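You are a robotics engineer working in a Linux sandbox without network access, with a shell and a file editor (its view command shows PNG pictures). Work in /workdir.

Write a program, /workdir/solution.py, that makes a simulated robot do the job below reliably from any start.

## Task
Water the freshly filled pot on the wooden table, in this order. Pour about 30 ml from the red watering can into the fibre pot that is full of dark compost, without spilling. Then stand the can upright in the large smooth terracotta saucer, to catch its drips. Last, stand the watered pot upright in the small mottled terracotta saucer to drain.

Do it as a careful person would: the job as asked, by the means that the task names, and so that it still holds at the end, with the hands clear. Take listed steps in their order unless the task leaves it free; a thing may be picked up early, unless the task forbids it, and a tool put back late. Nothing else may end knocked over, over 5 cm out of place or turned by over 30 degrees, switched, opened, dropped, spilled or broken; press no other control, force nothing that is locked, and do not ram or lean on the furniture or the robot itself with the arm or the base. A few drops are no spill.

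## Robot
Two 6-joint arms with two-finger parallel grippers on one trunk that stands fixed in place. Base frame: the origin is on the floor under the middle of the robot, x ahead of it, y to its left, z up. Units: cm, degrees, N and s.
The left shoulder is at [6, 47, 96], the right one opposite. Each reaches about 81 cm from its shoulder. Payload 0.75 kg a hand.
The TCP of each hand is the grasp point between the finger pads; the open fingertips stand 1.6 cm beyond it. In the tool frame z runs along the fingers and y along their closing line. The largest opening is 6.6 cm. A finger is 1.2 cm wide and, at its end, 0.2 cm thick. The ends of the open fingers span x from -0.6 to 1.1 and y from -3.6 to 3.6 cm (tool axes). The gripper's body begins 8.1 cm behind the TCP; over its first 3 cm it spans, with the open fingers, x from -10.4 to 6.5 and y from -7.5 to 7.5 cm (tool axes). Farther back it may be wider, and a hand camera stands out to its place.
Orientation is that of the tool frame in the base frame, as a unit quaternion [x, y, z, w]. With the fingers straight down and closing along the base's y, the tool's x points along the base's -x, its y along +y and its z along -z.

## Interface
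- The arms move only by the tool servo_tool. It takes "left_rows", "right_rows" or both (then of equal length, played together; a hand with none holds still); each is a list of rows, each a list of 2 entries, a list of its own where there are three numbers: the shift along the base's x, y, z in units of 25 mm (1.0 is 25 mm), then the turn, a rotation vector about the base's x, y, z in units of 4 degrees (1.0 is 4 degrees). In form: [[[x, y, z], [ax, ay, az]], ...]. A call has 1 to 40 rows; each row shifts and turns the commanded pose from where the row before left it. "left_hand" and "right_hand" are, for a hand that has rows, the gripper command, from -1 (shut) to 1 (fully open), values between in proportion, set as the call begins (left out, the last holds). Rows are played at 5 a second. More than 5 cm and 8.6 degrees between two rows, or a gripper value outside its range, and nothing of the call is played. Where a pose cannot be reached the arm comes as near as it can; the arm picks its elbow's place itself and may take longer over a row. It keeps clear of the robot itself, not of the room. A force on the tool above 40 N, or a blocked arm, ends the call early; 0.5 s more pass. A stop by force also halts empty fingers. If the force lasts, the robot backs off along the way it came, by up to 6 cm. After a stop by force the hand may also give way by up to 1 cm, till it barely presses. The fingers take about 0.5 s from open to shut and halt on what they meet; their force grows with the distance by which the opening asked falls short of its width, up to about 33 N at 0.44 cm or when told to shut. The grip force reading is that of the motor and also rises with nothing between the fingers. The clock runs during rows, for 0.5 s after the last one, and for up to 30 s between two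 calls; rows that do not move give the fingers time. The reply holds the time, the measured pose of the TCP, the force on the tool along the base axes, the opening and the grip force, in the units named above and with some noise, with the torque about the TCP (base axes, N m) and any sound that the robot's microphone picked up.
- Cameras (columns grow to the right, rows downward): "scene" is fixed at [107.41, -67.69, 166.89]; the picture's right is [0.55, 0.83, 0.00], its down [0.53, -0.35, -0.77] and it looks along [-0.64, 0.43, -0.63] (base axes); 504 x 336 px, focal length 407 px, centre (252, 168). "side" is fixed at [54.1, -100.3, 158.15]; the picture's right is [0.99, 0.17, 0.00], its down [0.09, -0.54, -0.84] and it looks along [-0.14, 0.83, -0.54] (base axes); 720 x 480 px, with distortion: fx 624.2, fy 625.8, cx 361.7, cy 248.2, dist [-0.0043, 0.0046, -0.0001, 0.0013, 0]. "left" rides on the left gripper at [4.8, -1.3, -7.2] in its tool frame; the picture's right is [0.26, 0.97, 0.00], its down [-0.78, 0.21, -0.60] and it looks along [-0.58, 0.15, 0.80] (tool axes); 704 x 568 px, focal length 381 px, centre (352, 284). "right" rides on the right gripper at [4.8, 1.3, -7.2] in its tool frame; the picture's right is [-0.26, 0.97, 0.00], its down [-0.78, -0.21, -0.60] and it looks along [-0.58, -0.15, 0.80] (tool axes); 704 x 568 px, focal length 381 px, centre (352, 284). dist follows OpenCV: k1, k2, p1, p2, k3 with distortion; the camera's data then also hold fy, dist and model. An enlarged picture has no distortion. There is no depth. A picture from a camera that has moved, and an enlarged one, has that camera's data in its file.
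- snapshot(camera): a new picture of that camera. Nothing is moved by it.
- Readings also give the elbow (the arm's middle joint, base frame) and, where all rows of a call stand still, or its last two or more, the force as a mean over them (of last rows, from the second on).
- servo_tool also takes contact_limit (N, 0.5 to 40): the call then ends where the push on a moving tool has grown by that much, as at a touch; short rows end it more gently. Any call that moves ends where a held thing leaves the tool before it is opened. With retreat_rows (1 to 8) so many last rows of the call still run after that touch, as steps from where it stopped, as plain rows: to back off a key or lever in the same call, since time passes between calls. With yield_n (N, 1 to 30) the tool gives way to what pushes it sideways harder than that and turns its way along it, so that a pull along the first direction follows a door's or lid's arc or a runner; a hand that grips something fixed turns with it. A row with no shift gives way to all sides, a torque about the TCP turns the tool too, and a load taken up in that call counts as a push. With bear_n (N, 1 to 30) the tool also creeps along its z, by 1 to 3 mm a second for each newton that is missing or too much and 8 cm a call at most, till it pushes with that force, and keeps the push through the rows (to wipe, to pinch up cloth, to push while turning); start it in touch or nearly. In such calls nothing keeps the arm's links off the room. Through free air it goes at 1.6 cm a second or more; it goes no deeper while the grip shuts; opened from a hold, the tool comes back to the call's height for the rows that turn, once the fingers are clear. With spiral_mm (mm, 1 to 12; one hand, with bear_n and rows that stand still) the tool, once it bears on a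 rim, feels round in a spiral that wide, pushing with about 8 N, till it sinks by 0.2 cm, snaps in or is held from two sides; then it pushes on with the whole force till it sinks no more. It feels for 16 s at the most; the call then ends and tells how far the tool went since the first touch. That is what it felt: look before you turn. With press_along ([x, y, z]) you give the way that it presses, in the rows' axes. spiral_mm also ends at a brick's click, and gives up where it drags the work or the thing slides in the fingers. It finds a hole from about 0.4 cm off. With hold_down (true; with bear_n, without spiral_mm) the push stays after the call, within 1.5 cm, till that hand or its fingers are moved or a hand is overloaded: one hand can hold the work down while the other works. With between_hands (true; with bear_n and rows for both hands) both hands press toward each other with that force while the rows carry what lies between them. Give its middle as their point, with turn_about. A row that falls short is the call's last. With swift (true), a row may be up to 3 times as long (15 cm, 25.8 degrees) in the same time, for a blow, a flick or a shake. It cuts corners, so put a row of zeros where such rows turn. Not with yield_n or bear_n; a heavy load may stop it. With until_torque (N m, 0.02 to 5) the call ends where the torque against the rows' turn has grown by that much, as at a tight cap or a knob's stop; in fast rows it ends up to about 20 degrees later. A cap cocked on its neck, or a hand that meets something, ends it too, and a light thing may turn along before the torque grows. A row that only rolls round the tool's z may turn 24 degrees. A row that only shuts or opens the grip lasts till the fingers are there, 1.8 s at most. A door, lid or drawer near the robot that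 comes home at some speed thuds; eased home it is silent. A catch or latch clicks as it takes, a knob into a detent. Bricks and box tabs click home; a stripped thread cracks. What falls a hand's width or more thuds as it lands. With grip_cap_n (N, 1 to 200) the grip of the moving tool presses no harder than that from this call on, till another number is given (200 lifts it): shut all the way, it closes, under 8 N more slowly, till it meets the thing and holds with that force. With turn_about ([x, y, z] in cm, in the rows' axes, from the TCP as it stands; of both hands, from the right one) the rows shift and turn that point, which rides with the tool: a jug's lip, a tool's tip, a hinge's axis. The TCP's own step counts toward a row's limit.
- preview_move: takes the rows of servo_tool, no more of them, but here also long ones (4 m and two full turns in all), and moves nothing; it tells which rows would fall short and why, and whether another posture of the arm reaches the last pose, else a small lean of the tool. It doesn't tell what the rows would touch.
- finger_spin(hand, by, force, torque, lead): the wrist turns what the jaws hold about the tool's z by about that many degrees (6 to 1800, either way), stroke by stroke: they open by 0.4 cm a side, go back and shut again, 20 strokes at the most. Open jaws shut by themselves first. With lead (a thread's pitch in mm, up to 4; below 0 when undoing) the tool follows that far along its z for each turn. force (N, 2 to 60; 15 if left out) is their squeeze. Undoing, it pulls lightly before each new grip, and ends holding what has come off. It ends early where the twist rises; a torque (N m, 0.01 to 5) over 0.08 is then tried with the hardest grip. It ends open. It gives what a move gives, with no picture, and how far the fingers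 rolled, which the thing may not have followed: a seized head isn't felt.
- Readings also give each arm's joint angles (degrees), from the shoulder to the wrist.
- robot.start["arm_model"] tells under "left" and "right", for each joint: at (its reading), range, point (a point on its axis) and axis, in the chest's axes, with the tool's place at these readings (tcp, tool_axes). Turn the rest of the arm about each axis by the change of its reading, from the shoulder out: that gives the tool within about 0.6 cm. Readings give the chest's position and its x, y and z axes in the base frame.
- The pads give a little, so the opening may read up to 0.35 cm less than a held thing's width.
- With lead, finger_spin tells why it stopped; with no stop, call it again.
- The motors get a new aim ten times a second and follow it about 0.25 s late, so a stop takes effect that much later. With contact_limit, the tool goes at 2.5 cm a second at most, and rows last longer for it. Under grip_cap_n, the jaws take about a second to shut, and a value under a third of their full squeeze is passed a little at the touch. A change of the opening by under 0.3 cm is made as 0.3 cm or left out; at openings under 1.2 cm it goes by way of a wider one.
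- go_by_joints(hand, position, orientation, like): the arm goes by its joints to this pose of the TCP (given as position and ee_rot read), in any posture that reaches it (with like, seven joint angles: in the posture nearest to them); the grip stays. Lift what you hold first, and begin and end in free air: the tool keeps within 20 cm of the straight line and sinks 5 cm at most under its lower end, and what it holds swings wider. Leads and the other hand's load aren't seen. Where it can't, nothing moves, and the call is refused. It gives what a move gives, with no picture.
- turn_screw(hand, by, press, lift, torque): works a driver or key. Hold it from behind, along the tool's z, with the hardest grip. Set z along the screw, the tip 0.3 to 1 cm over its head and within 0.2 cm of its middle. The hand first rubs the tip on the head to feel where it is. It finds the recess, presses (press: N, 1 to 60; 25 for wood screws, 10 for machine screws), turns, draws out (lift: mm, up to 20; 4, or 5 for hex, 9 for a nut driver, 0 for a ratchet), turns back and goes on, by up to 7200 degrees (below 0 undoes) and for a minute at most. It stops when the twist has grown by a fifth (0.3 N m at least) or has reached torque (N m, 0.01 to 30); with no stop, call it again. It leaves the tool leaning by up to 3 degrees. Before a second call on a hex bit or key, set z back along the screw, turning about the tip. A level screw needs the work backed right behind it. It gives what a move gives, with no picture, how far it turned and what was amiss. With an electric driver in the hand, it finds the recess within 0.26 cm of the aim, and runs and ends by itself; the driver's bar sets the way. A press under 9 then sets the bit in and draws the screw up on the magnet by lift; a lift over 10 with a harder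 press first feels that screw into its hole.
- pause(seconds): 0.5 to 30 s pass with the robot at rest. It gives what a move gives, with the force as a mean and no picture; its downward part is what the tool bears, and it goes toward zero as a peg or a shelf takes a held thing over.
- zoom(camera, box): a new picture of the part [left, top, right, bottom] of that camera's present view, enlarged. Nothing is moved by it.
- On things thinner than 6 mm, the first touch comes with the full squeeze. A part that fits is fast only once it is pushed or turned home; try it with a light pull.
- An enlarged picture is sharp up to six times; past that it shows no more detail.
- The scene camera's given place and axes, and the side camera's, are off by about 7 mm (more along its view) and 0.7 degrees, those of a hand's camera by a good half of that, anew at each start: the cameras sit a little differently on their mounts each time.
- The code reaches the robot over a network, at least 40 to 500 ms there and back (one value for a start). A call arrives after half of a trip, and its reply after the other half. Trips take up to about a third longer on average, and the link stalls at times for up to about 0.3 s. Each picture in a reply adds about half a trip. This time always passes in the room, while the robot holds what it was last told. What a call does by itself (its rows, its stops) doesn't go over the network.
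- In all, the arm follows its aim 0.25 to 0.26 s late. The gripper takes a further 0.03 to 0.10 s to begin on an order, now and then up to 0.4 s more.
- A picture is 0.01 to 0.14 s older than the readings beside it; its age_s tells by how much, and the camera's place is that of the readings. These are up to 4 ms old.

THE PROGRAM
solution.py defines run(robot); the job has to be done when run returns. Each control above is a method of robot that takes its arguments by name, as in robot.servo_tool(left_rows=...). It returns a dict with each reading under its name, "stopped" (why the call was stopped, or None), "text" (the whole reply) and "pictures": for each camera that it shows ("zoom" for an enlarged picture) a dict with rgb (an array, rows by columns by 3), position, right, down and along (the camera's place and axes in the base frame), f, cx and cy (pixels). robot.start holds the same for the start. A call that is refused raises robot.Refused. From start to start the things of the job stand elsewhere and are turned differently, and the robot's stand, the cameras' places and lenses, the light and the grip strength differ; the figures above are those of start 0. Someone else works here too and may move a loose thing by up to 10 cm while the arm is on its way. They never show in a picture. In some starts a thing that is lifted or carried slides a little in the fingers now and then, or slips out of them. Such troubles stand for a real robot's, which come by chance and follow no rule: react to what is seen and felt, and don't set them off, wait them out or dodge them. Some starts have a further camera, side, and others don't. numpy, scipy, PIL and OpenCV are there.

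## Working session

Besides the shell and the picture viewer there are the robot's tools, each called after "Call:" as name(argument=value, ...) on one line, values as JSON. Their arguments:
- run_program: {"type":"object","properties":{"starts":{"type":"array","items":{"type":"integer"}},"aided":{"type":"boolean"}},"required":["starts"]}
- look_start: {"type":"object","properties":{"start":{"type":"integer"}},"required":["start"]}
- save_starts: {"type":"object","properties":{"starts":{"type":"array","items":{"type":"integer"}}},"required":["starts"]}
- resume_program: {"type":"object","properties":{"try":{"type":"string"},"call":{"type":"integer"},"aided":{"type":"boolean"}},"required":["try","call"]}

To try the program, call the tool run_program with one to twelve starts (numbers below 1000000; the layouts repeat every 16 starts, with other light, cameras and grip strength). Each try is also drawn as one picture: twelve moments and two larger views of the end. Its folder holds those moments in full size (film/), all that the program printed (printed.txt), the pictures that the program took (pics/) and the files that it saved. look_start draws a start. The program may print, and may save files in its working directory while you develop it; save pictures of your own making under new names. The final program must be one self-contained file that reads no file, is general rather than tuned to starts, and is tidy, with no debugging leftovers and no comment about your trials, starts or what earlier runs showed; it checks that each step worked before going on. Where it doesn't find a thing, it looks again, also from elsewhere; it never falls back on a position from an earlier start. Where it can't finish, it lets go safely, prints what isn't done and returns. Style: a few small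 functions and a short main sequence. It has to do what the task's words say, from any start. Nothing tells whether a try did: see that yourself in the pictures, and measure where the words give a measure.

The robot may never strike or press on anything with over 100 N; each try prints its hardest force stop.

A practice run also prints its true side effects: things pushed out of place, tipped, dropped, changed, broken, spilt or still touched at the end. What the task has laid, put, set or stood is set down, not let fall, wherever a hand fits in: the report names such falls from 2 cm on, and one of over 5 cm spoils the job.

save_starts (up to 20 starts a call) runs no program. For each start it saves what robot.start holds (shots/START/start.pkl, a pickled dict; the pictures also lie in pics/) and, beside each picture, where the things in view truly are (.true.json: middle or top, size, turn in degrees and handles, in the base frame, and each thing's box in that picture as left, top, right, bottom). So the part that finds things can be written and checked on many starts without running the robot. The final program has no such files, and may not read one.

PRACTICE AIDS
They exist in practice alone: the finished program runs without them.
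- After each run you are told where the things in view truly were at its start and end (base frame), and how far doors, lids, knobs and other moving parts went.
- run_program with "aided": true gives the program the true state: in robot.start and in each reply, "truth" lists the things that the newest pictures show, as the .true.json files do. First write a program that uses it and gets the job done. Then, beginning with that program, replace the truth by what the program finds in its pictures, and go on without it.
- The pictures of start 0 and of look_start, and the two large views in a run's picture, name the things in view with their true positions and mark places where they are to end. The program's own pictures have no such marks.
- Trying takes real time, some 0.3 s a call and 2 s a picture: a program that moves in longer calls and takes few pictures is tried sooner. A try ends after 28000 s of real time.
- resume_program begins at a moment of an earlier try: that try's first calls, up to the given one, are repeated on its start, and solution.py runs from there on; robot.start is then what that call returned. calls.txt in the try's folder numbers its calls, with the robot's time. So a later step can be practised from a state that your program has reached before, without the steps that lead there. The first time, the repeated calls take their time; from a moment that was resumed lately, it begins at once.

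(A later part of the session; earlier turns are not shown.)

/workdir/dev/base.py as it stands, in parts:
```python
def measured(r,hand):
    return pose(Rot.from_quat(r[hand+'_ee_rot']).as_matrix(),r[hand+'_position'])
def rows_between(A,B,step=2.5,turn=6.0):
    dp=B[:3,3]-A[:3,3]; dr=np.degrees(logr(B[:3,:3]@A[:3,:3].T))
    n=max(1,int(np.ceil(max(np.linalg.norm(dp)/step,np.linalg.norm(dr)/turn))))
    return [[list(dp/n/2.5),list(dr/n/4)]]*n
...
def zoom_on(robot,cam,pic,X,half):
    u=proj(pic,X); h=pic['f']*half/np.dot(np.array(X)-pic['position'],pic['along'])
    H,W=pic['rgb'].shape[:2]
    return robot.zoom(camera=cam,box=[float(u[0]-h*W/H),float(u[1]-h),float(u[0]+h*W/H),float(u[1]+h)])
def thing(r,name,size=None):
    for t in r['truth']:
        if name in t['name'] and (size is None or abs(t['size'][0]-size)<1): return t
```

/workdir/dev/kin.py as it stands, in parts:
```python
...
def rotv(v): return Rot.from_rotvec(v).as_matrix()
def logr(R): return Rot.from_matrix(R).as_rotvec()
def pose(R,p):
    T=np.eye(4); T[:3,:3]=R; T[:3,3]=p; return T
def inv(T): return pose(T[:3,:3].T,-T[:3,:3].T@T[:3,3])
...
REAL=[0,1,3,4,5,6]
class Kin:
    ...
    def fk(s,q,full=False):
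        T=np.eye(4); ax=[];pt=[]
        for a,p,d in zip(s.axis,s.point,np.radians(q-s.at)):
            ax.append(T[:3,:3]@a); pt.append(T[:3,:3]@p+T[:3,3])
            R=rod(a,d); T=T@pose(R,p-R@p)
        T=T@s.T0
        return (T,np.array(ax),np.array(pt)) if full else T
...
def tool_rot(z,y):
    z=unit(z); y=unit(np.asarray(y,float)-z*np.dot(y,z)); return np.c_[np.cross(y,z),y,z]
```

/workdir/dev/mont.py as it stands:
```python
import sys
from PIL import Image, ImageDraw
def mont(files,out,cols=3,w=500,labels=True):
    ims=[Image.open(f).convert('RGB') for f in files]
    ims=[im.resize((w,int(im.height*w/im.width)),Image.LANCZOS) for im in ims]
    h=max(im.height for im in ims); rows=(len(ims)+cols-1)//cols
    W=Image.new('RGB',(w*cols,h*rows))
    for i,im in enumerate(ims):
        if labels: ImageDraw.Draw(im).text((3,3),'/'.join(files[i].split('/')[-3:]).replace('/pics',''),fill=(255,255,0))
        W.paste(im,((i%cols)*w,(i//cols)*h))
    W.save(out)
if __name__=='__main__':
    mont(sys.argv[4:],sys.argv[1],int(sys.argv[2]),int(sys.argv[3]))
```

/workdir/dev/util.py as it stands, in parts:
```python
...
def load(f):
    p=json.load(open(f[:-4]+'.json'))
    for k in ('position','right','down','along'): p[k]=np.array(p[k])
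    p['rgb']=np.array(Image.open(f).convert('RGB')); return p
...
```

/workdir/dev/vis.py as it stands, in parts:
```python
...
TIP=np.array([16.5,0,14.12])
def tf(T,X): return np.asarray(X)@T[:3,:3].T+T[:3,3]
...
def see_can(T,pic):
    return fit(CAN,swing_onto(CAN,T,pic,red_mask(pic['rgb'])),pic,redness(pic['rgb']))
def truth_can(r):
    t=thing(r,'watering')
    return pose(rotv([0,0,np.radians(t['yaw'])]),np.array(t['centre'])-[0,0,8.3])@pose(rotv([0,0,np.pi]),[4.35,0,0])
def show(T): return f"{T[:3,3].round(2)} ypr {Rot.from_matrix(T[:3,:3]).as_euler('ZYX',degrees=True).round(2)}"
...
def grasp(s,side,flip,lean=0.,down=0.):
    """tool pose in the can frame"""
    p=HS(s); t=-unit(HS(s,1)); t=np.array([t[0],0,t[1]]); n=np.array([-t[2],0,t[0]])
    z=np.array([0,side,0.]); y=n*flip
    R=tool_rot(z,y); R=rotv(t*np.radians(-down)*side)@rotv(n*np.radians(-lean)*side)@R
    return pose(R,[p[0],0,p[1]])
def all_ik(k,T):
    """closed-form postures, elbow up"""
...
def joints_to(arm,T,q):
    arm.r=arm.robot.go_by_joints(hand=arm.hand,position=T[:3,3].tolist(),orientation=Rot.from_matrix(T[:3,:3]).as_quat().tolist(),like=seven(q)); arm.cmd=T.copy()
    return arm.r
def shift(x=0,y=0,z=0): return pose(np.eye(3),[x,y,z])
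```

```bash
cd /workdir; cat > dev/arm2.py <<'E'
SAG=np.array([0,.185,.10,.5,.4,.4]); RUB=np.array([0,.095,.07,.05,.05,.05]); STICK=np.array([.11,.36,.18,.15,.15,.12])
YIELD=np.array([0,.7,.7,1.5,1.5,1.5])
class Arm:
    def __init__(s,robot,hand):
        s.robot=robot;s.hand=hand;s.r=robot.start;s.cmd=measured(s.r,hand); s.k=Kin(s.r,hand)
        s.aim=s.q; s.way=np.zeros(6); s.trim=np.zeros(6); s.load=(0,np.zeros(3))
    @property
    def T(s): return measured(s.r,s.hand)
    @property
    def q(s): return np.array(s.r[s.hand+'_joint angles'])[REAL]
    def near(s,T,q=None):
        q=s.aim if q is None else q
        qs=all_ik(s.k,T)
        return min(qs,key=lambda x:abs(x-q).max()) if qs else None
    def lead(s,q):
        T,ax,pt=s.k.fk(q,True)
        def tq(m,p,last): return m*.0981*np.einsum('ij,ij->i',ax,np.cross(p-pt,[0,0,-1.]))*(np.arange(6)<=last)
        own=tq(.8,pt[1]+.67*(pt[2]-pt[1]),1)+tq(.7,(pt[2]+pt[4])/2,2)+tq(.9,pt[4]+9*T[:3,2],4)
        ld=tq(s.load[0],tf(T,s.load[1]),5)
        return -SAG*own-YIELD*ld+s.way*(STICK+RUB*abs(own+ld))+s.trim
    def play(s,qs,still=1,grip=None,**kw):
        rows=[]
        for q in qs:
            d=q-s.aim; s.way=np.where(abs(d)>.02,np.sign(d),s.way); s.aim=q
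            T=s.k.fk(q+s.lead(q)); rows+=rows_between(s.cmd,T,4.9,8.5); s.cmd=T
        rows+=[[[0,0,0],[0,0,0]]]*still
        if grip is not None: kw[s.hand+'_hand']=grip
        for i in range(0,len(rows),40):
            s.r=s.robot.servo_tool(**{s.hand+'_rows':rows[i:i+40]},**kw)
            if s.r['stopped']: print('STOP',s.r['stopped']); s.cmd=s.T; s.aim=s.q; break
        return s.r
    def line(s,T,step=1.5,turn=4.0,about=(0,0,0)):
        A=s.k.fk(s.aim)@shift(*about); B=T@shift(*about); dp=B[:3,3]-A[:3,3]; dr=logr(B[:3,:3]@A[:3,:3].T)
        n=max(1,int(np.ceil(max(np.linalg.norm(dp)/step,np.degrees(np.linalg.norm(dr))/turn)))); q=s.aim; qs=[]
        for f in np.arange(1,n+1)/n:
            q=s.near(pose(rotv(dr*f)@A[:3,:3],A[:3,3]+dp*f)@shift(*-np.array(about)),q); qs.append(q)
        return qs
    def go(s,T,step=1.5,turn=4.0,about=(0,0,0),**kw): return s.play(s.line(T,step,turn,about),**kw)
    def swing(s,q,step=5.0,**kw):
        n=max(1,int(np.ceil((abs(q-s.aim)*[2,2,2,1,1,1]).max()/step)))
        return s.play([s.aim+(q-s.aim)*f for f in np.arange(1,n+1)/n],**kw)
    def err(s):
        T=s.T; D=s.k.fk(s.aim); return (T[:3,3]-D[:3,3]).round(2), np.degrees(logr(T[:3,:3]@D[:3,:3].T)).round(2)
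    def settle(s,tol=.2,n=3):
        for _ in range(n):
            if np.linalg.norm(s.err()[0])<tol: break
            e=s.aim-s.q; big=abs(e)>np.array([.1,.12,.15,.4,.4,.4]); s.trim+=e*big; s.way=np.where(big,np.sign(e),s.way)
            s.play([s.aim])
CAM={'left':pose(tool_rot([-0.58,0.15,0.80],[-0.78,0.21,-0.60]),[4.8,-1.3,-7.2]),'right':pose(tool_rot([-0.58,-0.15,0.80],[-0.78,-0.21,-0.60]),[4.8,1.3,-7.2])}
def view_poses(arm,target,dist,az,el):
    d=np.array([np.cos(np.radians(az))*np.cos(np.radians(el)),np.sin(np.radians(az))*np.cos(np.radians(el)),-np.sin(np.radians(el))])
    for roll in range(0,360,15):
        T=pose(tool_rot(d,[0,0,1])@rotv([0,0,np.radians(roll)]),target-dist*d)@inv(CAM[arm.hand])
        for q in all_ik(arm.k,T): yield roll,T,q
def can_pose(tip,az,tilt):
    R=rotv([0,0,np.radians(az)])@rotv([0,np.radians(tilt),0]); return pose(R,tip-R@TIP)
E
cat > dev/p5.py <<'E'
np.set_printoptions(suppress=True,linewidth=200,precision=2)
def run(robot):
    s=robot.start; a=Arm(robot,'right'); k=a.k; b=Arm(robot,'left')
    C=truth_can(s); print('true',show(C)); pot=np.array(thing(s,'filled')['centre'])+[0,0,2.95]
    def scene(C): 
        p=zoom_on(robot,'scene',s['pictures']['scene'],tf(C,[4,0,8]),13)['pictures']['zoom']; return see_can(C,p)
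    off=C[:3,3]-scene(C)[0][:3,3]; print('scene off',off)
    best=[(abs(q[3])+abs(q[5]),side,q) for side in (1,-1) for q in all_ik(k,C@grasp(3.7,side,side))]
    _,side,q=min(best,key=lambda b:b[0]); g=grasp(3.7,side,side); print(side,q)
    P=shift(z=8)@C@g@shift(z=-14)
    a.swing(a.near(P,q)); print(a.q,a.aim)
    def look(tag):
        r=robot.snapshot(camera='right'); p=r['pictures']['right']
        T,sc,n=see_can(C,p); print(tag,'t',a.r['time'],'err',*a.err(),'seen',show(T),round(sc,2),n)
        return T
    a.go(C@g@shift(z=-12)); E=look('12')
    a.go(E@g@shift(z=-5)); a.settle(); E=look('5')
    a.play([],grip=0.15,still=3); print(a.r['right_grip_width'])
    a.go(E@g@shift(z=0.3),step=.7); print(a.err()); a.settle(); look('0')
    zoom_on(robot,'scene',s['pictures']['scene'],tf(C,[0,0,14]),7)
    r=a.play([],still=5,grip=-1); print(r['right_grip_width'],r['right_grasp_force'],a.err()); print(thing(r,'watering'))
    a.load=(0.35,tf(inv(g),[0.5,0,3.5]))
    r=a.go(shift(z=4)@k.fk(a.aim),step=.7); print(a.err(),a.q-a.aim,r['right_grip_width']); a.settle();print(a.err(),a.trim); print(thing(a.r,'watering'))
    def where(C):
        T,sc,n=scene(C); T=shift(*off)@T; print('  can',show(T),round(sc,2),'tip',tf(T,TIP),'inhand',show(inv(a.T)@T)); return T
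    C=where(shift(z=4)@C); H=inv(C)@a.T
    robot.snapshot(camera='right')
    az=0 if side==1 else 110
    tip=pot+[0,0,11.5]
    a.go(can_pose(tip,az,0)@H); print(a.err(),a.q-a.aim); a.settle()
    C=where(a.T@inv(H)); H=inv(C)@a.T
    vs=[(abs(q[3])+abs(q[5])*.3,roll,T,q) for roll,T,q in view_poses(b,pot+[0,0,2],22,-60,25) if T[2,3]>97]
    _,roll,T,q=min(vs,key=lambda v:v[0]); print(roll,q,T[:3,3]); b.swing(q)
    for tilt,h in ((12,8),(24,4.5)):
        a.go(can_pose(pot+[0,0,h],az,tilt)@H,step=.7,turn=1.5); print(a.err(),a.q-a.aim); a.settle()
        C=where(a.T@inv(H)); H=inv(C)@a.T
    a.go(can_pose(pot+[0,0,4.5],az,24)@H,step=.7,turn=1.5);a.settle(); C=where(a.T@inv(H))
    robot.snapshot(camera='left');robot.snapshot(camera='right')
    pickle.dump((a.aim,a.way,a.trim,a.load,a.cmd,H,off,b.aim,b.cmd),open('state.pkl','wb'))
E
cat dev/kin.py dev/base.py dev/vis.py dev/arm2.py dev/p5.py > solution.py
```

```text
(no output)
```

Call:
run_program(starts=[3], aided=true)

```text
start 3: the program ran to its end; ended at 58 s after 43 calls; force stops 2, the hardest at 40 N; side effects: saucer was pushed out of place; saucer was dropped, not set down; picture: runs/008_start3/film.png
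truly, at the start (base frame, cm): small watering can middle [62.0, -25.3, 93.3], turned 90.0 degrees; filled fibre pot middle [58.7, 5.4, 89.5], turned 136.0 degrees; plant saucer middle [46.9, -25.2, 86.4], turned 77.0 degrees; plant saucer middle [61.5, 24.6, 86.0], turned 8.0 degrees; plant mister trigger middle [47.3, -89.5, 103.0], turned to -0.0 degrees (shut 0.0, open 20.0); wooden plant label middle [47.9, 19.6, 85.7], turned 165.0 degrees; wooden plant label middle [48.0, 19.6, 85.5], turned 165.0 degrees; wooden plant label middle [47.9, 19.6, 85.3], turned 165.0 degrees; wooden plant label middle [47.9, 19.6, 85.1], turned 166.0 degrees; plant mister middle [50.0, -88.0, 96.2], turned 30.0 degrees; wooden pot tamper middle [47.0, 35.0, 88.3], turned 90.0 degrees; bamboo tray middle [61.6, 5.4, 86.1], turned 92.0 degrees
truly, at the end (base frame, cm): small watering can middle [62.0, -25.3, 93.3], turned 90.0 degrees; filled fibre pot middle [58.7, 5.4, 89.5], turned 136.0 degrees; plant saucer middle [29.7, -17.1, 1.4], turned -149.0 degrees; plant saucer middle [61.5, 24.6, 86.0], turned 8.0 degrees; wooden plant label middle [47.9, 19.6, 85.7], turned 165.0 degrees; wooden plant label middle [48.0, 19.6, 85.5], turned 165.0 degrees; wooden plant label middle [47.9, 19.6, 85.3], turned 165.0 degrees; wooden plant label middle [47.9, 19.6, 85.1], turned 166.0 degrees; bamboo tray middle [61.6, 5.4, 86.1], turned 92.0 degrees; wooden pot tamper middle [47.0, 35.0, 88.3], turned 90.0 degrees; steel seed scoop middle [65.5, 33.5, 85.4], turned -5.0 degrees; empty fibre pot middle [47.5, 45.0, 87.9], turned 150.0 degrees; plant label marked coriander middle [71.0, 45.0, 85.1], turned 102.0 degrees; lid middle [61.5, 52.5, 90.6], turned 90.0 degrees; jar of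 coriander seed middle [61.5, 52.5, 87.9], turned 90.0 degrees; wooden dibber middle [77.9, 44.6, 85.7], turned 25.0 degrees
truly, parts that move: plant mister trigger turns from 0 (shut) to 20 (open) degrees: -0 at the start, -0 to -0 on the way, -0 at the end
 [ 52.74   9.53 112.19  68.2  -59.01  21.53]
12 t 9.1 err [ 10.26 -13.54   4.25] [-35.82  10.52  20.45] seen [ 62.79 -22.03  85.48] ypr [-93.16   0.55   1.69] 0.57 30
STOP stopped in row 9 (right hand): the force on the tool passed its limit at 40 N (the readings are from after the stop); the commanded pose is now the measured one
5 t 15.8 err [-0.01  0.05  0.06] [ 0.08 -0.07  0.06] seen [ 61.66 -23.67  85.19] ypr [-93.26   0.02   0.35] 0.78 139
3.81
STOP stopped in row 5 (right hand): the force on the tool passed its limit at 40 N (the readings are from after the stop); the commanded pose is now the measured one
(array([-0.  , -0.02, -0.04]), array([-0.11,  0.03,  0.01]))
0 t 18.8 err [-0.   -0.02 -0.04] [-0.11  0.03  0.01] seen [ 61.32 -24.16  85.26] ypr [-93.7   -0.25   0.27] 0.68 207
0.0 25.5 (array([ 0.09, -0.18,  0.03]), array([-0.4 ,  0.1 ,  0.04]))
{'name': 'small watering can', 'centre': [62.0, -25.3, 93.3], 'size': [25.2, 8.2, 16.6], 'yaw': 90.0, 'tilt': 0, 'foot_top_z': [85.0, 101.6], 'handles': [[62.0, -19.8, 100.9]]}
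(array([-6.36,  3.17, -3.92]), array([ 16.69, -10.21,   6.35])) [ 10.06  12.66  -2.31   4.96 -17.56  24.46] 0.0
(array([ 0.18, -0.25, -0.12]), array([-1.27, -0.53, -0.55])) [ 18.15  13.93  -9.67  10.71 -24.46  28.68]
{'name': 'small watering can', 'centre': [62.0, -25.3, 93.3], 'size': [25.2, 8.2, 16.6], 'yaw': 90.0, 'tilt': 0, 'foot_top_z': [85.0, 101.6], 'handles': [[62.0, -19.8, 100.9]]}
  can [ 61.99 -20.96  85.01] ypr [-89.76  -0.35  -0.43] 1.0 tip [ 62.17 -37.37  99.23] inhand [ -0.36 -18.5   13.82] ypr [-177.88   -3.32   75.44]
(array([2.05, 0.25, 2.99]), array([11.24, -5.01, 23.36])) [ -1.98  14.89 -27.22 -10.08 -20.68  13.09]
  can [45.75  0.52 85.18] ypr [ 2.45 -6.13 -1.76] 0.09 tip [ 60.61   1.59 100.98] inhand [ -4.16 -21.48   8.73] ypr [176.69  -8.81  73.94]
30 [ 34.68  18.42  84.32  -5.02  41.27 -57.19] [52.83 16.01 99.82]
(array([-1.38, -1.54, -2.12]), array([-0.39,  2.64,  6.92])) [-3.35  1.92  1.86 -7.62 -7.28  4.58]
  can [39.58  2.84 86.58] ypr [-0.92 10.84 -1.76] 0.02 tip [58.44  2.97 97.34] inhand [ -5.34 -24.28   4.91] ypr [175.94  -8.85  71.51]
(array([-2.41,  1.82, -0.07]), array([5.02, 1.73, 8.16])) [ 1.96  3.32 -1.54 -0.57 -8.07  3.4 ]
  can [37.2   3.56 88.06] ypr [-2.98 23.54 -3.01] 0.01 tip [57.97  3.22 94.4 ] inhand [ -5.27 -26.67   2.27] ypr [176.18  -9.05  69.19]
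  can [32.82  8.16 96.  ] ypr [ 3.56 25.65  2.23] 0.0 tip [ 53.8    8.91 101.58] inhand [  1.91 -25.46   5.43] ypr [178.27 -11.52  70.37]
```

```bash
cd /workdir; head -8 runs/008_start3/printed.txt; head -12 runs/008_start3/calls.txt
```

```text
true [ 62.   -20.95  85.  ] ypr [-90.   0.   0.]
scene off [0.51 0.4  0.51]
1 [ 38.79  33.33  91.12  54.86 -50.    31.29]
[ 16.2   0.4 105.1  17.4   1.3  22.1] [ 52.74   9.53 112.19  68.2  -59.01  21.53]
12 t 9.1 err [ 10.26 -13.54   4.25] [-35.82  10.52  20.45] seen [ 62.79 -22.03  85.48] ypr [-93.16   0.55   1.69] 0.57 30
STOP stopped in row 9 (right hand): the force on the tool passed its limit at 40 N (the readings are from after the stop); the commanded pose is now the measured one
5 t 15.8 err [-0.01  0.05  0.06] [ 0.08 -0.07  0.06] seen [ 61.66 -23.67  85.19] ypr [-93.26   0.02   0.35] 0.78 139
3.81
1 0.1 s zoom
2 6.2 s servo_tool
3 6.9 s servo_tool
4 9.1 s servo_tool
5 9.2 s snapshot
6 11.2 s servo_tool
7 13.5 s servo_tool
8 15.8 s servo_tool
9 15.8 s snapshot
10 17.3 s servo_tool
11 18.8 s servo_tool
12 18.9 s snapshot
```

View /workdir/runs/008_start3/film.png

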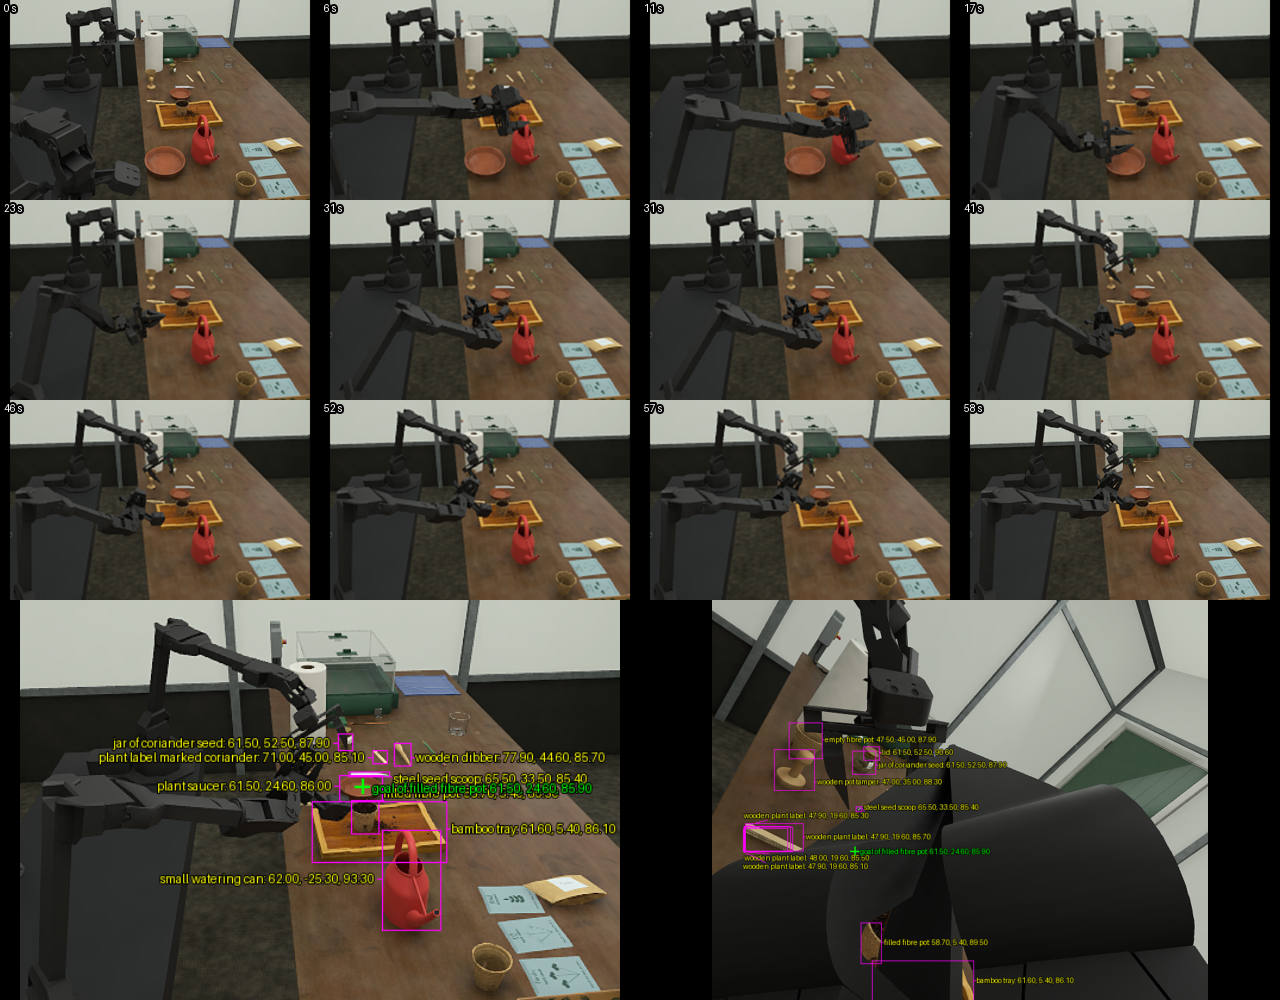

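```bash
cd /workdir; cat > dev/p6.py <<'E'
np.set_printoptions(suppress=True,linewidth=200,precision=2)
def run(robot):
    s=robot.start; a=Arm(robot,'right'); k=a.k
    q0=a.q; q=np.array([52.74,9.53,112.19,68.2,-59.01,21.53]); q[1]-=15
    def extra(r): return {k:v for k,v in r.items() if not k.startswith(('left_','right_','chest','truth','pictures','text'))}
    for f in np.arange(1,9)/8:
        r=a.swing(q0+(q-q0)*f); print(a.aim,a.q,extra(r))
        if abs(a.q-a.aim).max()>5: print(r['text'][:300]); break
E
cat dev/kin.py dev/base.py dev/vis.py dev/arm2.py dev/p6.py > solution.py
```

```text
(no output)
```

Call:
run_program(starts=[3])

```text
start 3: the program ran to its end; ended at 9 s after 5 calls; force stops 0; side effects: none; picture: runs/009_start3/film.png
truly, at the start (base frame, cm): small watering can middle [62.0, -25.3, 93.3], turned 90.0 degrees; filled fibre pot middle [58.7, 5.4, 89.5], turned 136.0 degrees; plant saucer middle [46.9, -25.2, 86.4], turned 77.0 degrees; plant saucer middle [61.5, 24.6, 86.0], turned 8.0 degrees; plant mister trigger middle [47.3, -89.5, 103.0], turned to -0.0 degrees (shut 0.0, open 20.0); wooden plant label middle [47.9, 19.6, 85.7], turned 165.0 degrees; wooden plant label middle [48.0, 19.6, 85.5], turned 165.0 degrees; wooden plant label middle [47.9, 19.6, 85.3], turned 165.0 degrees; wooden plant label middle [47.9, 19.6, 85.1], turned 166.0 degrees; plant mister middle [50.0, -88.0, 96.2], turned 30.0 degrees; wooden pot tamper middle [47.0, 35.0, 88.3], turned 90.0 degrees; bamboo tray middle [61.6, 5.4, 86.1], turned 92.0 degrees
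truly, at the end (base frame, cm): small watering can middle [62.0, -25.3, 93.3], turned 90.0 degrees; filled fibre pot middle [58.7, 5.4, 89.5], turned 136.0 degrees; plant saucer middle [46.9, -25.2, 86.4], turned 77.0 degrees; plant saucer middle [61.5, 24.6, 86.0], turned 8.0 degrees; wooden plant label middle [47.9, 19.6, 85.7], turned 165.0 degrees; wooden plant label middle [48.0, 19.6, 85.5], turned 165.0 degrees; wooden plant label middle [47.9, 19.6, 85.3], turned 165.0 degrees; wooden plant label middle [47.9, 19.6, 85.1], turned 166.0 degrees; empty fibre pot middle [71.5, -40.0, 87.9], turned 130.0 degrees; wooden pot tamper middle [47.0, 35.0, 88.3], turned 90.0 degrees; bamboo tray middle [61.6, 5.4, 86.1], turned 92.0 degrees
truly, parts that move: plant mister trigger turns from 0 (shut) to 20 (open) degrees: -0 at the start, -0 to -0 on the way, -0 at the end
[-33.05 -13.9   96.62   8.44  82.05 -36.95] [-32.9 -14.4  96.6   8.2  82.2 -36.8] {'stopped': None, 'time': 1.8, "right joints allow a turn about the tool's z of": [210.0, -130.0]}
[-20.79 -12.69  98.85  16.97  61.9  -28.59] [-20.5 -13.4  99.   16.4  61.6 -27.8] {'stopped': None, 'time': 3.6, "right joints allow a turn about the tool's z of": [200.0, -140.0]}
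[ -8.53 -11.49 101.07  25.51  41.75 -20.24] [ -8.3 -11.6 100.5  24.2  41.9 -18.9] {'stopped': None, 'time': 5.4, "right joints allow a turn about the tool's z of": [190.0, -150.0]}
[  3.72 -10.29 103.3   34.05  21.59 -11.88] [  4.3 -10.3 102.7  30.8  21.2  -8.6] {'stopped': None, 'time': 7.1, "right joints allow a turn about the tool's z of": [180.0, -160.0]}
[ 15.97  -9.08 105.52  42.59   1.44  -3.53] [ 15.9  -9.2 105.2  22.    1.7  17.3] {'stopped': None, 'time': 9.1, "right joints allow a turn about the tool's z of": [160.0, -290.0]}
time: 9.1
left_position: [27.28, 9.91, 112.86]
left_ee_rot: [0.001, 1.0, 0.005, -0.004]
left_force: [-0.1, -0.8, 0.4]
left_wrist_torque: [0.02, -0.07, 0.04]
left_grip_width: 6.61
left_grasp_force: 0.1
left_joint angles: [60.1, 17.6, 0.0, 52.9, 0.2, 110.3, 60.0]
left_elbow: [13.3, 34.2, 122.8]
right_
```

```bash
cd /workdir; cat > dev/p6.py <<'E'
np.set_printoptions(suppress=True,linewidth=200,precision=2)
def run(robot):
    s=robot.start; a=Arm(robot,'right'); k=a.k
    q0=a.q; q=np.array([52.74,9.53,112.19,68.2,-59.01,21.53]); q[1]-=15
    def extra(r): return {k:v for k,v in r.items() if not k.startswith(('left_','right_','chest','truth','pictures','text'))}
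    n=38; qs=[q0+(q-q0)*f for f in np.arange(1,n+1)/n]
    r=a.play(qs,still=0); print(a.aim,a.q,extra(r)); print([l for l in r['text'].split('\n') if not l.startswith(('left_','right_'))])
    r=a.play([],still=2); print(a.aim,a.q,extra(r))
E
cat dev/kin.py dev/base.py dev/vis.py dev/arm2.py dev/p6.py > solution.py
```

```text
(no output)
```

Call:
run_program(starts=[3], aided=true)

```text
start 3: the program ran to its end; ended at 7 s after 2 calls; force stops 0; side effects: none; picture: runs/010_start3/film.png
truly, at the start (base frame, cm): small watering can middle [62.0, -25.3, 93.3], turned 90.0 degrees; filled fibre pot middle [58.7, 5.4, 89.5], turned 136.0 degrees; plant saucer middle [46.9, -25.2, 86.4], turned 77.0 degrees; plant saucer middle [61.5, 24.6, 86.0], turned 8.0 degrees; plant mister trigger middle [47.3, -89.5, 103.0], turned to -0.0 degrees (shut 0.0, open 20.0); wooden plant label middle [47.9, 19.6, 85.7], turned 165.0 degrees; wooden plant label middle [48.0, 19.6, 85.5], turned 165.0 degrees; wooden plant label middle [47.9, 19.6, 85.3], turned 165.0 degrees; wooden plant label middle [47.9, 19.6, 85.1], turned 166.0 degrees; plant mister middle [50.0, -88.0, 96.2], turned 30.0 degrees; wooden pot tamper middle [47.0, 35.0, 88.3], turned 90.0 degrees; bamboo tray middle [61.6, 5.4, 86.1], turned 92.0 degrees
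truly, at the end (base frame, cm): small watering can middle [62.0, -25.3, 93.3], turned 90.0 degrees; filled fibre pot middle [58.7, 5.4, 89.5], turned 136.0 degrees; plant saucer middle [46.9, -25.2, 86.4], turned 77.0 degrees; plant saucer middle [61.5, 24.6, 86.0], turned 8.0 degrees; wooden plant label middle [47.9, 19.6, 85.7], turned 165.0 degrees; wooden plant label middle [48.0, 19.6, 85.5], turned 165.0 degrees; wooden plant label middle [47.9, 19.6, 85.3], turned 165.0 degrees; wooden plant label middle [47.9, 19.6, 85.1], turned 166.0 degrees; empty fibre pot middle [71.5, -40.0, 87.9], turned 130.0 degrees; wooden pot tamper middle [47.0, 35.0, 88.3], turned 90.0 degrees; bamboo tray middle [61.6, 5.4, 86.1], turned 92.0 degrees
truly, parts that move: plant mister trigger turns from 0 (shut) to 20 (open) degrees: -0 at the start, -0 to -0 on the way, -0 at the end
[ 52.74  -5.47 112.19  68.2  -59.01  21.53] [ 15.9  -9.2 105.   17.8   1.9  21.4] {'stopped': None, 'time': 5.6, 'right hand out of reach, approached as far as the arm can': "row 24 (row 24: the arm can't take that pose from this posture; short by 0.5 cm and 2.0 degrees)", "right joints allow a turn about the tool's z of": [170.0, -250.0]}
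['time: 5.6', "right hand out of reach, approached as far as the arm can: row 24 (row 24: the arm can't take that pose from this posture; short by 0.5 cm and 2.0 degrees)", "right joints allow a turn about the tool's z of: [170.0, -250.0]", 'chest position: [-0.01, 0.01, 95.98]', 'chest axes: [[1.0, 0.0, 0.0], [0.0, 1.0, 0.0], [0.0, 0.0, 1.0]]']
[ 52.74  -5.47 112.19  68.2  -59.01  21.53] [ 16.   -9.1 105.1  17.6   1.8  21.6] {'stopped': None, 'time': 6.7, "right joints allow a turn about the tool's z of": [170.0, -250.0]}
```

```bash
cd /workdir; python3 - <<'E'
s=open('dev/arm2.py').read()
s=s.replace("""            if s.r['stopped']: print('STOP',s.r['stopped']); s.cmd=s.T; s.aim=s.q; break
""","""            why=s.r['stopped'] or [v for k,v in s.r.items() if 'out of reach' in k]
            if why: raise RuntimeError(str(why))
""")
s=s.replace("""    def err(s):
        T=s.T; D""","""    def jump(s,q):
        s.way=np.sign(q-s.aim); s.aim=q; s.trim[:]=0; qc=q+s.lead(q); joints_to(s,s.k.fk(qc),qc)
    def err(s):
        T=s.T; D""")
open('dev/arm2.py','w').write(s)
s=open('dev/p5.py').read()
s=s.replace("a.swing(a.near(P,q)); print","a.jump(a.near(P,q)); print").replace("b.swing(q)","b.jump(q)")
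open('dev/p5.py','w').write(s)
E
cat dev/kin.py dev/base.py dev/vis.py dev/arm2.py dev/p5.py > solution.py
```

```text
(no output)
```

Call:
run_program(starts=[3], aided=true)

```text
start 3: the program ran to its end; ended at 38 s after 32 calls; force stops 0; side effects: can is still touched; picture: runs/011_start3/film.png
truly, at the start (base frame, cm): small watering can middle [62.0, -25.3, 93.3], turned 90.0 degrees; filled fibre pot middle [58.7, 5.4, 89.5], turned 136.0 degrees; plant saucer middle [46.9, -25.2, 86.4], turned 77.0 degrees; plant saucer middle [61.5, 24.6, 86.0], turned 8.0 degrees; plant mister trigger middle [47.3, -89.5, 103.0], turned to -0.0 degrees (shut 0.0, open 20.0); wooden plant label middle [47.9, 19.6, 85.7], turned 165.0 degrees; wooden plant label middle [48.0, 19.6, 85.5], turned 165.0 degrees; wooden plant label middle [47.9, 19.6, 85.3], turned 165.0 degrees; wooden plant label middle [47.9, 19.6, 85.1], turned 166.0 degrees; plant mister middle [50.0, -88.0, 96.2], turned 30.0 degrees; wooden pot tamper middle [47.0, 35.0, 88.3], turned 90.0 degrees; bamboo tray middle [61.6, 5.4, 86.1], turned 92.0 degrees
truly, at the end (base frame, cm): small watering can middle [45.4, 5.3, 96.6], turned 180.0 degrees; filled fibre pot middle [58.7, 5.4, 89.5], turned 136.0 degrees; plant saucer middle [46.9, -25.2, 86.4], turned 77.0 degrees; plant saucer middle [61.5, 24.6, 86.0], turned 8.0 degrees; wooden plant label middle [47.9, 19.6, 85.7], turned 165.0 degrees; wooden plant label middle [48.0, 19.6, 85.5], turned 165.0 degrees; wooden plant label middle [47.9, 19.6, 85.3], turned 165.0 degrees; wooden plant label middle [47.9, 19.6, 85.1], turned 166.0 degrees; bamboo tray middle [61.6, 5.4, 86.1], turned 92.0 degrees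; wooden pot tamper middle [47.0, 35.0, 88.3], turned 90.0 degrees; steel seed scoop middle [65.5, 33.5, 85.4], turned -5.0 degrees; empty fibre pot middle [47.5, 45.0, 87.9], turned 150.0 degrees; plant label marked coriander middle [71.0, 45.0, 85.1], turned 102.0 degrees; lid middle [61.5, 52.5, 90.6], turned 90.0 degrees; jar of coriander seed middle [61.5, 52.5, 87.9], turned 90.0 degrees; wooden dibber middle [77.9, 44.6, 85.7], turned 25.0 degrees
truly, parts that move: plant mister trigger turns from 0 (shut) to 20 (open) degrees: -0 at the start, -0 to -0 on the way, -0 at the end
true [ 62.   -20.95  85.  ] ypr [-90.   0.   0.]
scene off [0.51 0.4  0.51]
1 [ 38.79  33.33  91.12  54.86 -50.    31.29]
[ 52.7   9.6 112.2  67.9 -59.   21.6] [ 52.74   9.53 112.19  68.2  -59.01  21.53]
12 t 6.1 err [-0.06  0.06  0.05] [0.04 0.03 0.15] seen [ 61.13 -23.49  84.92] ypr [-93.57   0.47  -0.82] 0.67 204
5 t 8.0 err [-0.1   0.06  0.04] [-0.   -0.13  0.14] seen [ 61.25 -23.08  84.92] ypr [-93.54   0.57  -0.8 ] 0.68 158
3.81
(array([-0.01, -0.06, -0.02]), array([ 0.08, -0.08, -0.06]))
0 t 12.0 err [-0.01 -0.06 -0.02] [ 0.08 -0.08 -0.06] seen [ 61.31 -22.71  84.94] ypr [-93.46   0.75  -0.49] 0.42 127
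0.77 33.7 (array([0.03, 0.01, 0.11]), array([-0.04, -0.19, -0.04]))
{'name': 'small watering can', 'centre': [62.0, -25.3, 93.3], 'size': [25.2, 8.2, 16.6], 'yaw': 90.0, 'tilt': 0, 'foot_top_z': [85.0, 101.6], 'handles': [[62.0, -19.8, 100.9]]}
(array([0.13, 0.02, 1.55]), array([ 0.9 , -1.85, -0.25])) [ 0.04 -0.54 -1.01 -0.44 -0.55  0.31] 0.77
(array([-0.02,  0.12,  0.14]), array([ 0.03, -0.03,  0.2 ])) [0.   0.54 1.01 0.44 0.55 0.  ]
{'name': 'small watering can', 'centre': [62.0, -25.0, 97.1], 'size': [25.2, 8.2, 16.6], 'yaw': 91.0, 'tilt': 3, 'foot_top_z': [88.1, 106.1], 'handles': [[62.0, -19.9, 105.0]]}
  can [ 61.95 -20.12  88.99] ypr [-88.82   2.91  -0.58] 0.83 tip [ 62.45 -37.31 102.25] inhand [  4.41 -15.29   0.28] ypr [-161.54   -4.61   89.94]
(array([-0.06,  0.11,  0.53]), array([ 0.51,  0.47, -0.35])) [ 0.29 -0.32 -0.01  0.76  0.41  0.22]
  can [43.69  5.13 88.86] ypr [-1.94  1.17 -2.69] 0.54 tip [ 60.48   5.23 102.62] inhand [  3.28 -16.79   0.09] ypr [-160.51   -2.52   86.95]
30 [ 34.68  18.42  84.32  -5.02  41.27 -57.19] [52.83 16.01 99.82]
(array([ 0.09, -0.23, -0.04]), array([ 0.28,  0.32, -0.16])) [-0.19 -0.07  0.44  0.43 -0.39 -0.15]
  can [39.46  4.99 89.49] ypr [-0.45 13.04 -1.1 ] 0.48 tip [58.72  5.1  99.52] inhand [  3.15 -16.85  -0.11] ypr [-160.27   -2.19   86.45]
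(array([ 0.15,  0.12, -0.32]), array([-0.35,  0.5 , -0.15])) [ 0.08  0.47 -0.35 -0.27  0.43  0.57]
  can [38.41  5.07 90.63] ypr [ 3.77 22.58  1.86] 0.51 tip [59.05  5.97 97.32] inhand [  2.63 -16.94  -0.4 ] ypr [-160.76   -5.38   86.98]
  can [38.14  5.3  90.76] ypr [ 0.54 23.3   0.28] 0.52 tip [58.88  5.43 97.21] inhand [  2.58 -16.9   -0.4 ] ypr [-161.01   -5.55   87.15]
```

```bash
cd /workdir; P=runs/011_start3/pics; ls $P/*.png | tr '\n' ' '; python3 dev/mont.py my/a.png 3 520 $(ls $P/*.png | tail -11 | sed -n '1,2p;4,5p;9,11p' ) runs/011_start3/film/11*; tail -4 runs/011_start3/calls.txt
```

```text
runs/011_start3/pics/000_left.png runs/011_start3/pics/000_right.png runs/011_start3/pics/000_scene.png runs/011_start3/pics/000_side.png runs/011_start3/pics/001_zoom.png runs/011_start3/pics/005_right.png runs/011_start3/pics/007_right.png runs/011_start3/pics/011_right.png runs/011_start3/pics/012_zoom.png runs/011_start3/pics/017_zoom.png runs/011_start3/pics/018_right.png runs/011_start3/pics/022_zoom.png runs/011_start3/pics/029_zoom.png runs/011_start3/pics/034_zoom.png runs/011_start3/pics/036_zoom.png runs/011_start3/pics/037_left.png runs/011_start3/pics/038_right.png 29 37.8 s servo_tool
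30 37.9 s zoom
31 38.0 s snapshot
32 38.2 s snapshot
```

View /workdir/my/a.png

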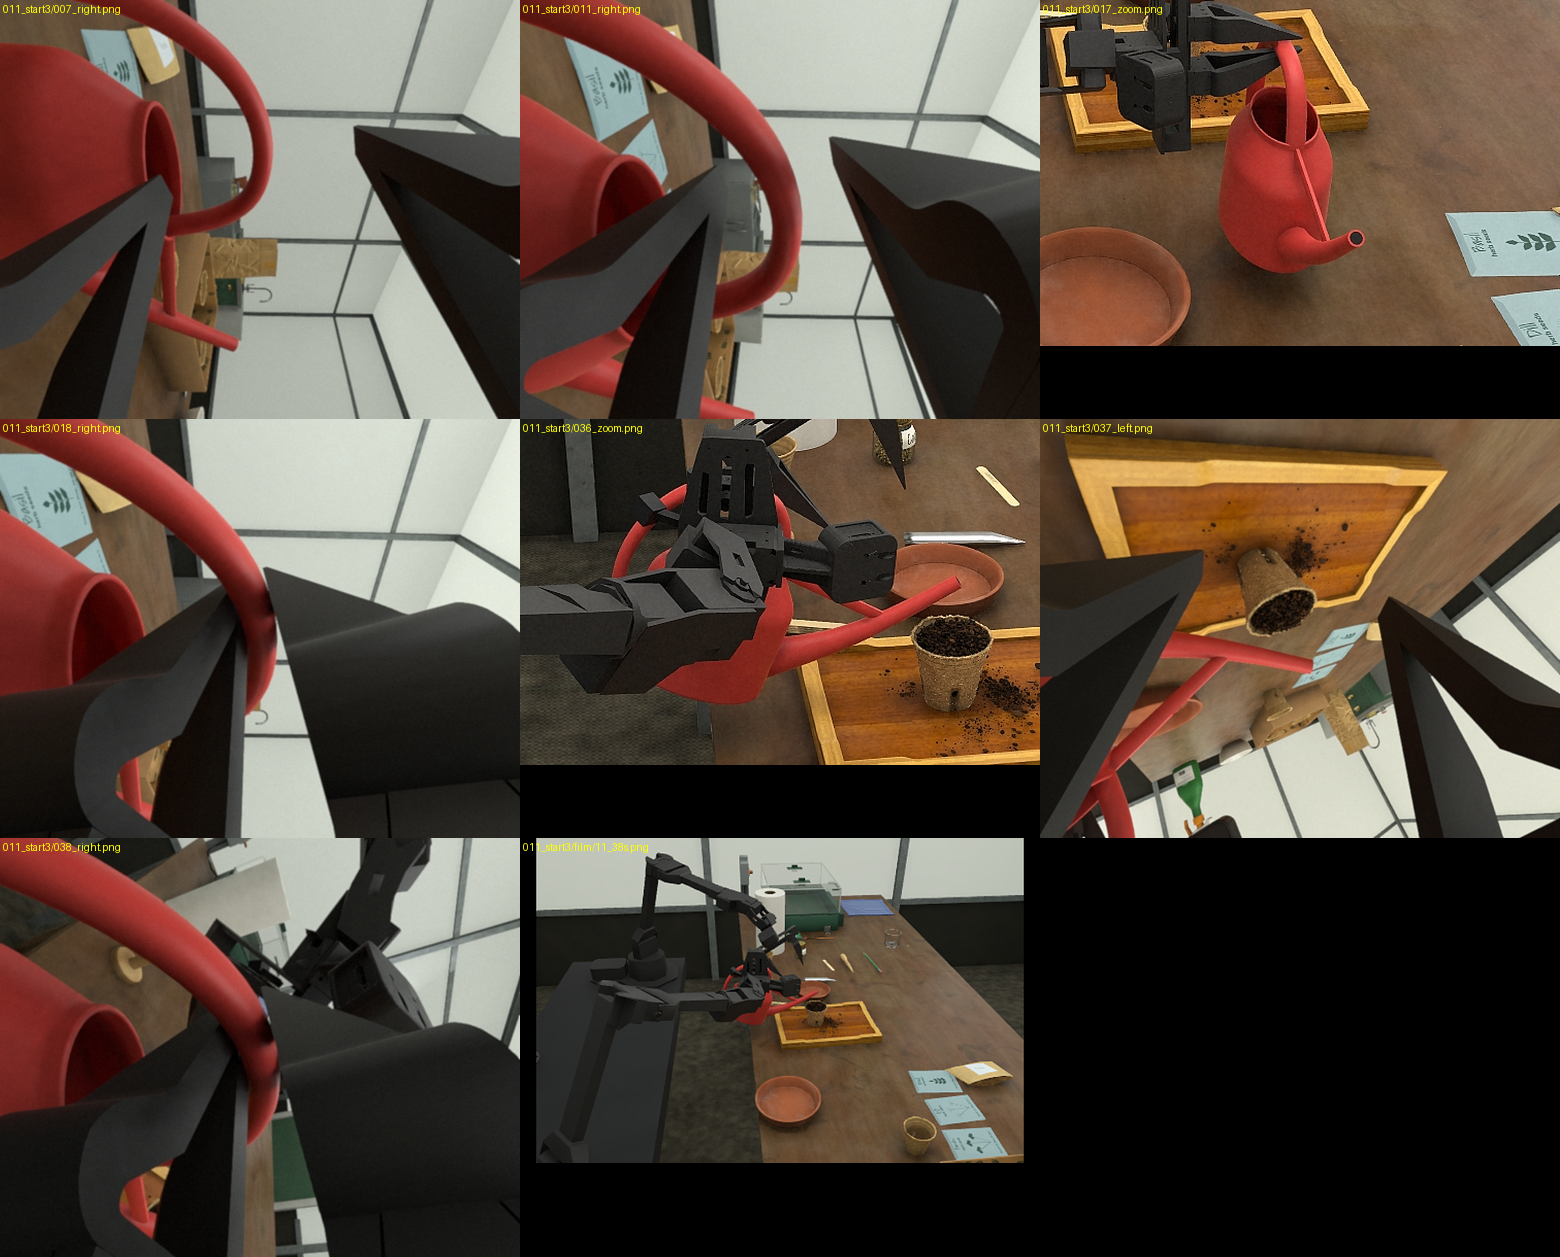

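```bash
cd /workdir; cat > dev/p7.py <<'E'
np.set_printoptions(suppress=True,linewidth=200,precision=2)
def run(robot):
    s=robot.start; s['arm_model']=START['arm_model']
    for k_,v in LAST.items(): s.setdefault(k_,v)
    a=Arm(robot,'right'); k=a.k; b=Arm(robot,'left')
    a.aim,a.way,a.trim,a.load,a.cmd,H,off,b.aim,b.cmd=STATE
    pot=np.array([58.7,5.4,92.4])
    def shots(tag):
        r=robot.zoom(camera='left',box=[280,200,480,400]); print(tag,a.r['time'],a.err(),a.r.get('sound'),[k for k in a.r if 'sound' in k or 'hear' in k])
    for tilt in (26,28,29,30,31,32,33):
        a.go(can_pose(pot+[0,0,3.5],0,tilt)@H,step=.7,turn=1); shots(tilt)
    for i in range(3):
        a.r=robot.pause(seconds=.5); shots('hold')
    robot.zoom(camera='scene',box=[255,130,345,190])
    print([l for l in a.r['text'].split('\n') if not l.startswith(('left_','right_'))])
    a.go(can_pose(pot+[0,0,4.5],0,24)@H,step=.7,turn=2); shots(24)
    print(thing(a.r,'filled'),thing(a.r,'watering'))
E
cat > dev/mkres.py <<'E'
import sys,pickle,base64
run,start,prog=sys.argv[1:4]
st=pickle.load(open(f'shots/{start}/start.pkl','rb'))
out=''.join(open(f'dev/{n}.py').read() for n in ('kin','base','vis','arm2'))
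last={k:v for k,v in st.items() if k not in('pictures','text')}
out+='import base64\nSTATE=pickle.loads(base64.b64decode(%r))\nSTART=LAST=pickle.loads(base64.b64decode(%r))\n'%(base64.b64encode(open(f'runs/{run}/state.pkl','rb').read()),base64.b64encode(pickle.dumps(last)))
open('solution.py','w').write(out+open(f'dev/{prog}.py').read())
E
python3 dev/mkres.py 011_start3 3 p7
```

```text
(no output)
```

Call:
resume_program(try="011_start3", call=29, aided=true)

```text
start 3: the program ran to its end; ended at 51 s after 23 calls; force stops 0; side effects: can is still touched; picture: runs/012_start3/film.png
truly, at the start (base frame, cm): small watering can middle [62.0, -25.3, 93.3], turned 90.0 degrees; filled fibre pot middle [58.7, 5.4, 89.5], turned 136.0 degrees; plant saucer middle [46.9, -25.2, 86.4], turned 77.0 degrees; plant saucer middle [61.5, 24.6, 86.0], turned 8.0 degrees; plant mister trigger middle [47.3, -89.5, 103.0], turned to -0.0 degrees (shut 0.0, open 20.0); wooden plant label middle [47.9, 19.6, 85.7], turned 165.0 degrees; wooden plant label middle [48.0, 19.6, 85.5], turned 165.0 degrees; wooden plant label middle [47.9, 19.6, 85.3], turned 165.0 degrees; wooden plant label middle [47.9, 19.6, 85.1], turned 166.0 degrees; plant mister middle [50.0, -88.0, 96.2], turned 30.0 degrees; wooden pot tamper middle [47.0, 35.0, 88.3], turned 90.0 degrees; bamboo tray middle [61.6, 5.4, 86.1], turned 92.0 degrees
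truly, at the end (base frame, cm): small watering can middle [45.2, 5.4, 96.7], turned 180.0 degrees; filled fibre pot middle [58.7, 5.4, 89.5], turned 136.0 degrees; plant saucer middle [46.9, -25.2, 86.4], turned 77.0 degrees; plant saucer middle [61.5, 24.6, 86.0], turned 8.0 degrees; wooden plant label middle [47.9, 19.6, 85.7], turned 165.0 degrees; wooden plant label middle [48.0, 19.6, 85.5], turned 165.0 degrees; wooden plant label middle [47.9, 19.6, 85.3], turned 165.0 degrees; wooden plant label middle [47.9, 19.6, 85.1], turned 166.0 degrees; bamboo tray middle [61.6, 5.4, 86.1], turned 92.0 degrees; wooden pot tamper middle [47.0, 35.0, 88.3], turned 90.0 degrees; steel seed scoop middle [65.5, 33.5, 85.4], turned -5.0 degrees; empty fibre pot middle [47.5, 45.0, 87.9], turned 150.0 degrees; plant label marked coriander middle [71.0, 45.0, 85.1], turned 102.0 degrees; lid middle [61.5, 52.5, 90.6], turned 90.0 degrees; jar of coriander seed middle [61.5, 52.5, 87.9], turned 90.0 degrees; wooden dibber middle [77.9, 44.6, 85.7], turned 25.0 degrees
truly, parts that move: plant mister trigger turns from 0 (shut) to 20 (open) degrees: -0 at the start, -0 to -0 on the way, -0 at the end
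26 39.0 (array([-0.04,  0.07,  0.1 ]), array([ 0.03, -0.54,  0.58])) None []
28 40.3 (array([0.09, 0.05, 0.07]), array([-0.05, -0.42,  0.11])) None []
29 41.4 (array([ 0.  ,  0.09, -0.06]), array([-0.24, -0.84,  0.37])) None []
30 42.5 (array([ 0.02,  0.02, -0.12]), array([-0.17, -0.46,  0.29])) None []
31 43.6 (array([-0.01,  0.01, -0.2 ]), array([-0.06, -0.57,  0.04])) None []
32 44.7 (array([-0.01,  0.07,  0.04]), array([-0.05, -0.51,  0.29])) None []
33 45.8 (array([-0.01,  0.03, -0.11]), array([-0.19, -0.43,  0.06])) None []
hold 46.9 (array([ 0.01,  0.04, -0.08]), array([-0.19, -0.43,  0.06])) None []
hold 48.1 (array([ 0.04,  0.04, -0.06]), array([-0.2 , -0.51, -0.02])) None []
hold 49.4 (array([ 0.07,  0.04, -0.04]), array([-0.12, -0.53, -0.02])) None []
['time: 49.4', 'chest position: [-0.01, 0.01, 95.98]', 'chest axes: [[1.0, 0.0, 0.0], [0.0, 1.0, 0.0], [0.0, 0.0, 1.0]]']
24 51.4 (array([-0.13,  0.01,  0.1 ]), array([ 0.07, -0.41,  0.31])) None []
{'name': 'filled fibre pot', 'centre': [58.7, 5.4, 89.5], 'size': [6.2, 6.2, 5.9], 'yaw': 136.0, 'tilt': 0, 'foot_top_z': [86.5, 92.4]} {'name': 'small watering can', 'centre': [45.2, 5.4, 96.7], 'size': [25.2, 8.2, 16.6], 'yaw': 180.0, 'tilt': 23, 'foot_top_z': [84.1, 109.3], 'handles': [[43.0, 5.3, 105.9]]}
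```

```bash
cd /workdir; P=runs/012_start3/pics; python3 dev/mont.py my/a.png 4 390 $P/*zoom.png
```

```text
(no output)
```

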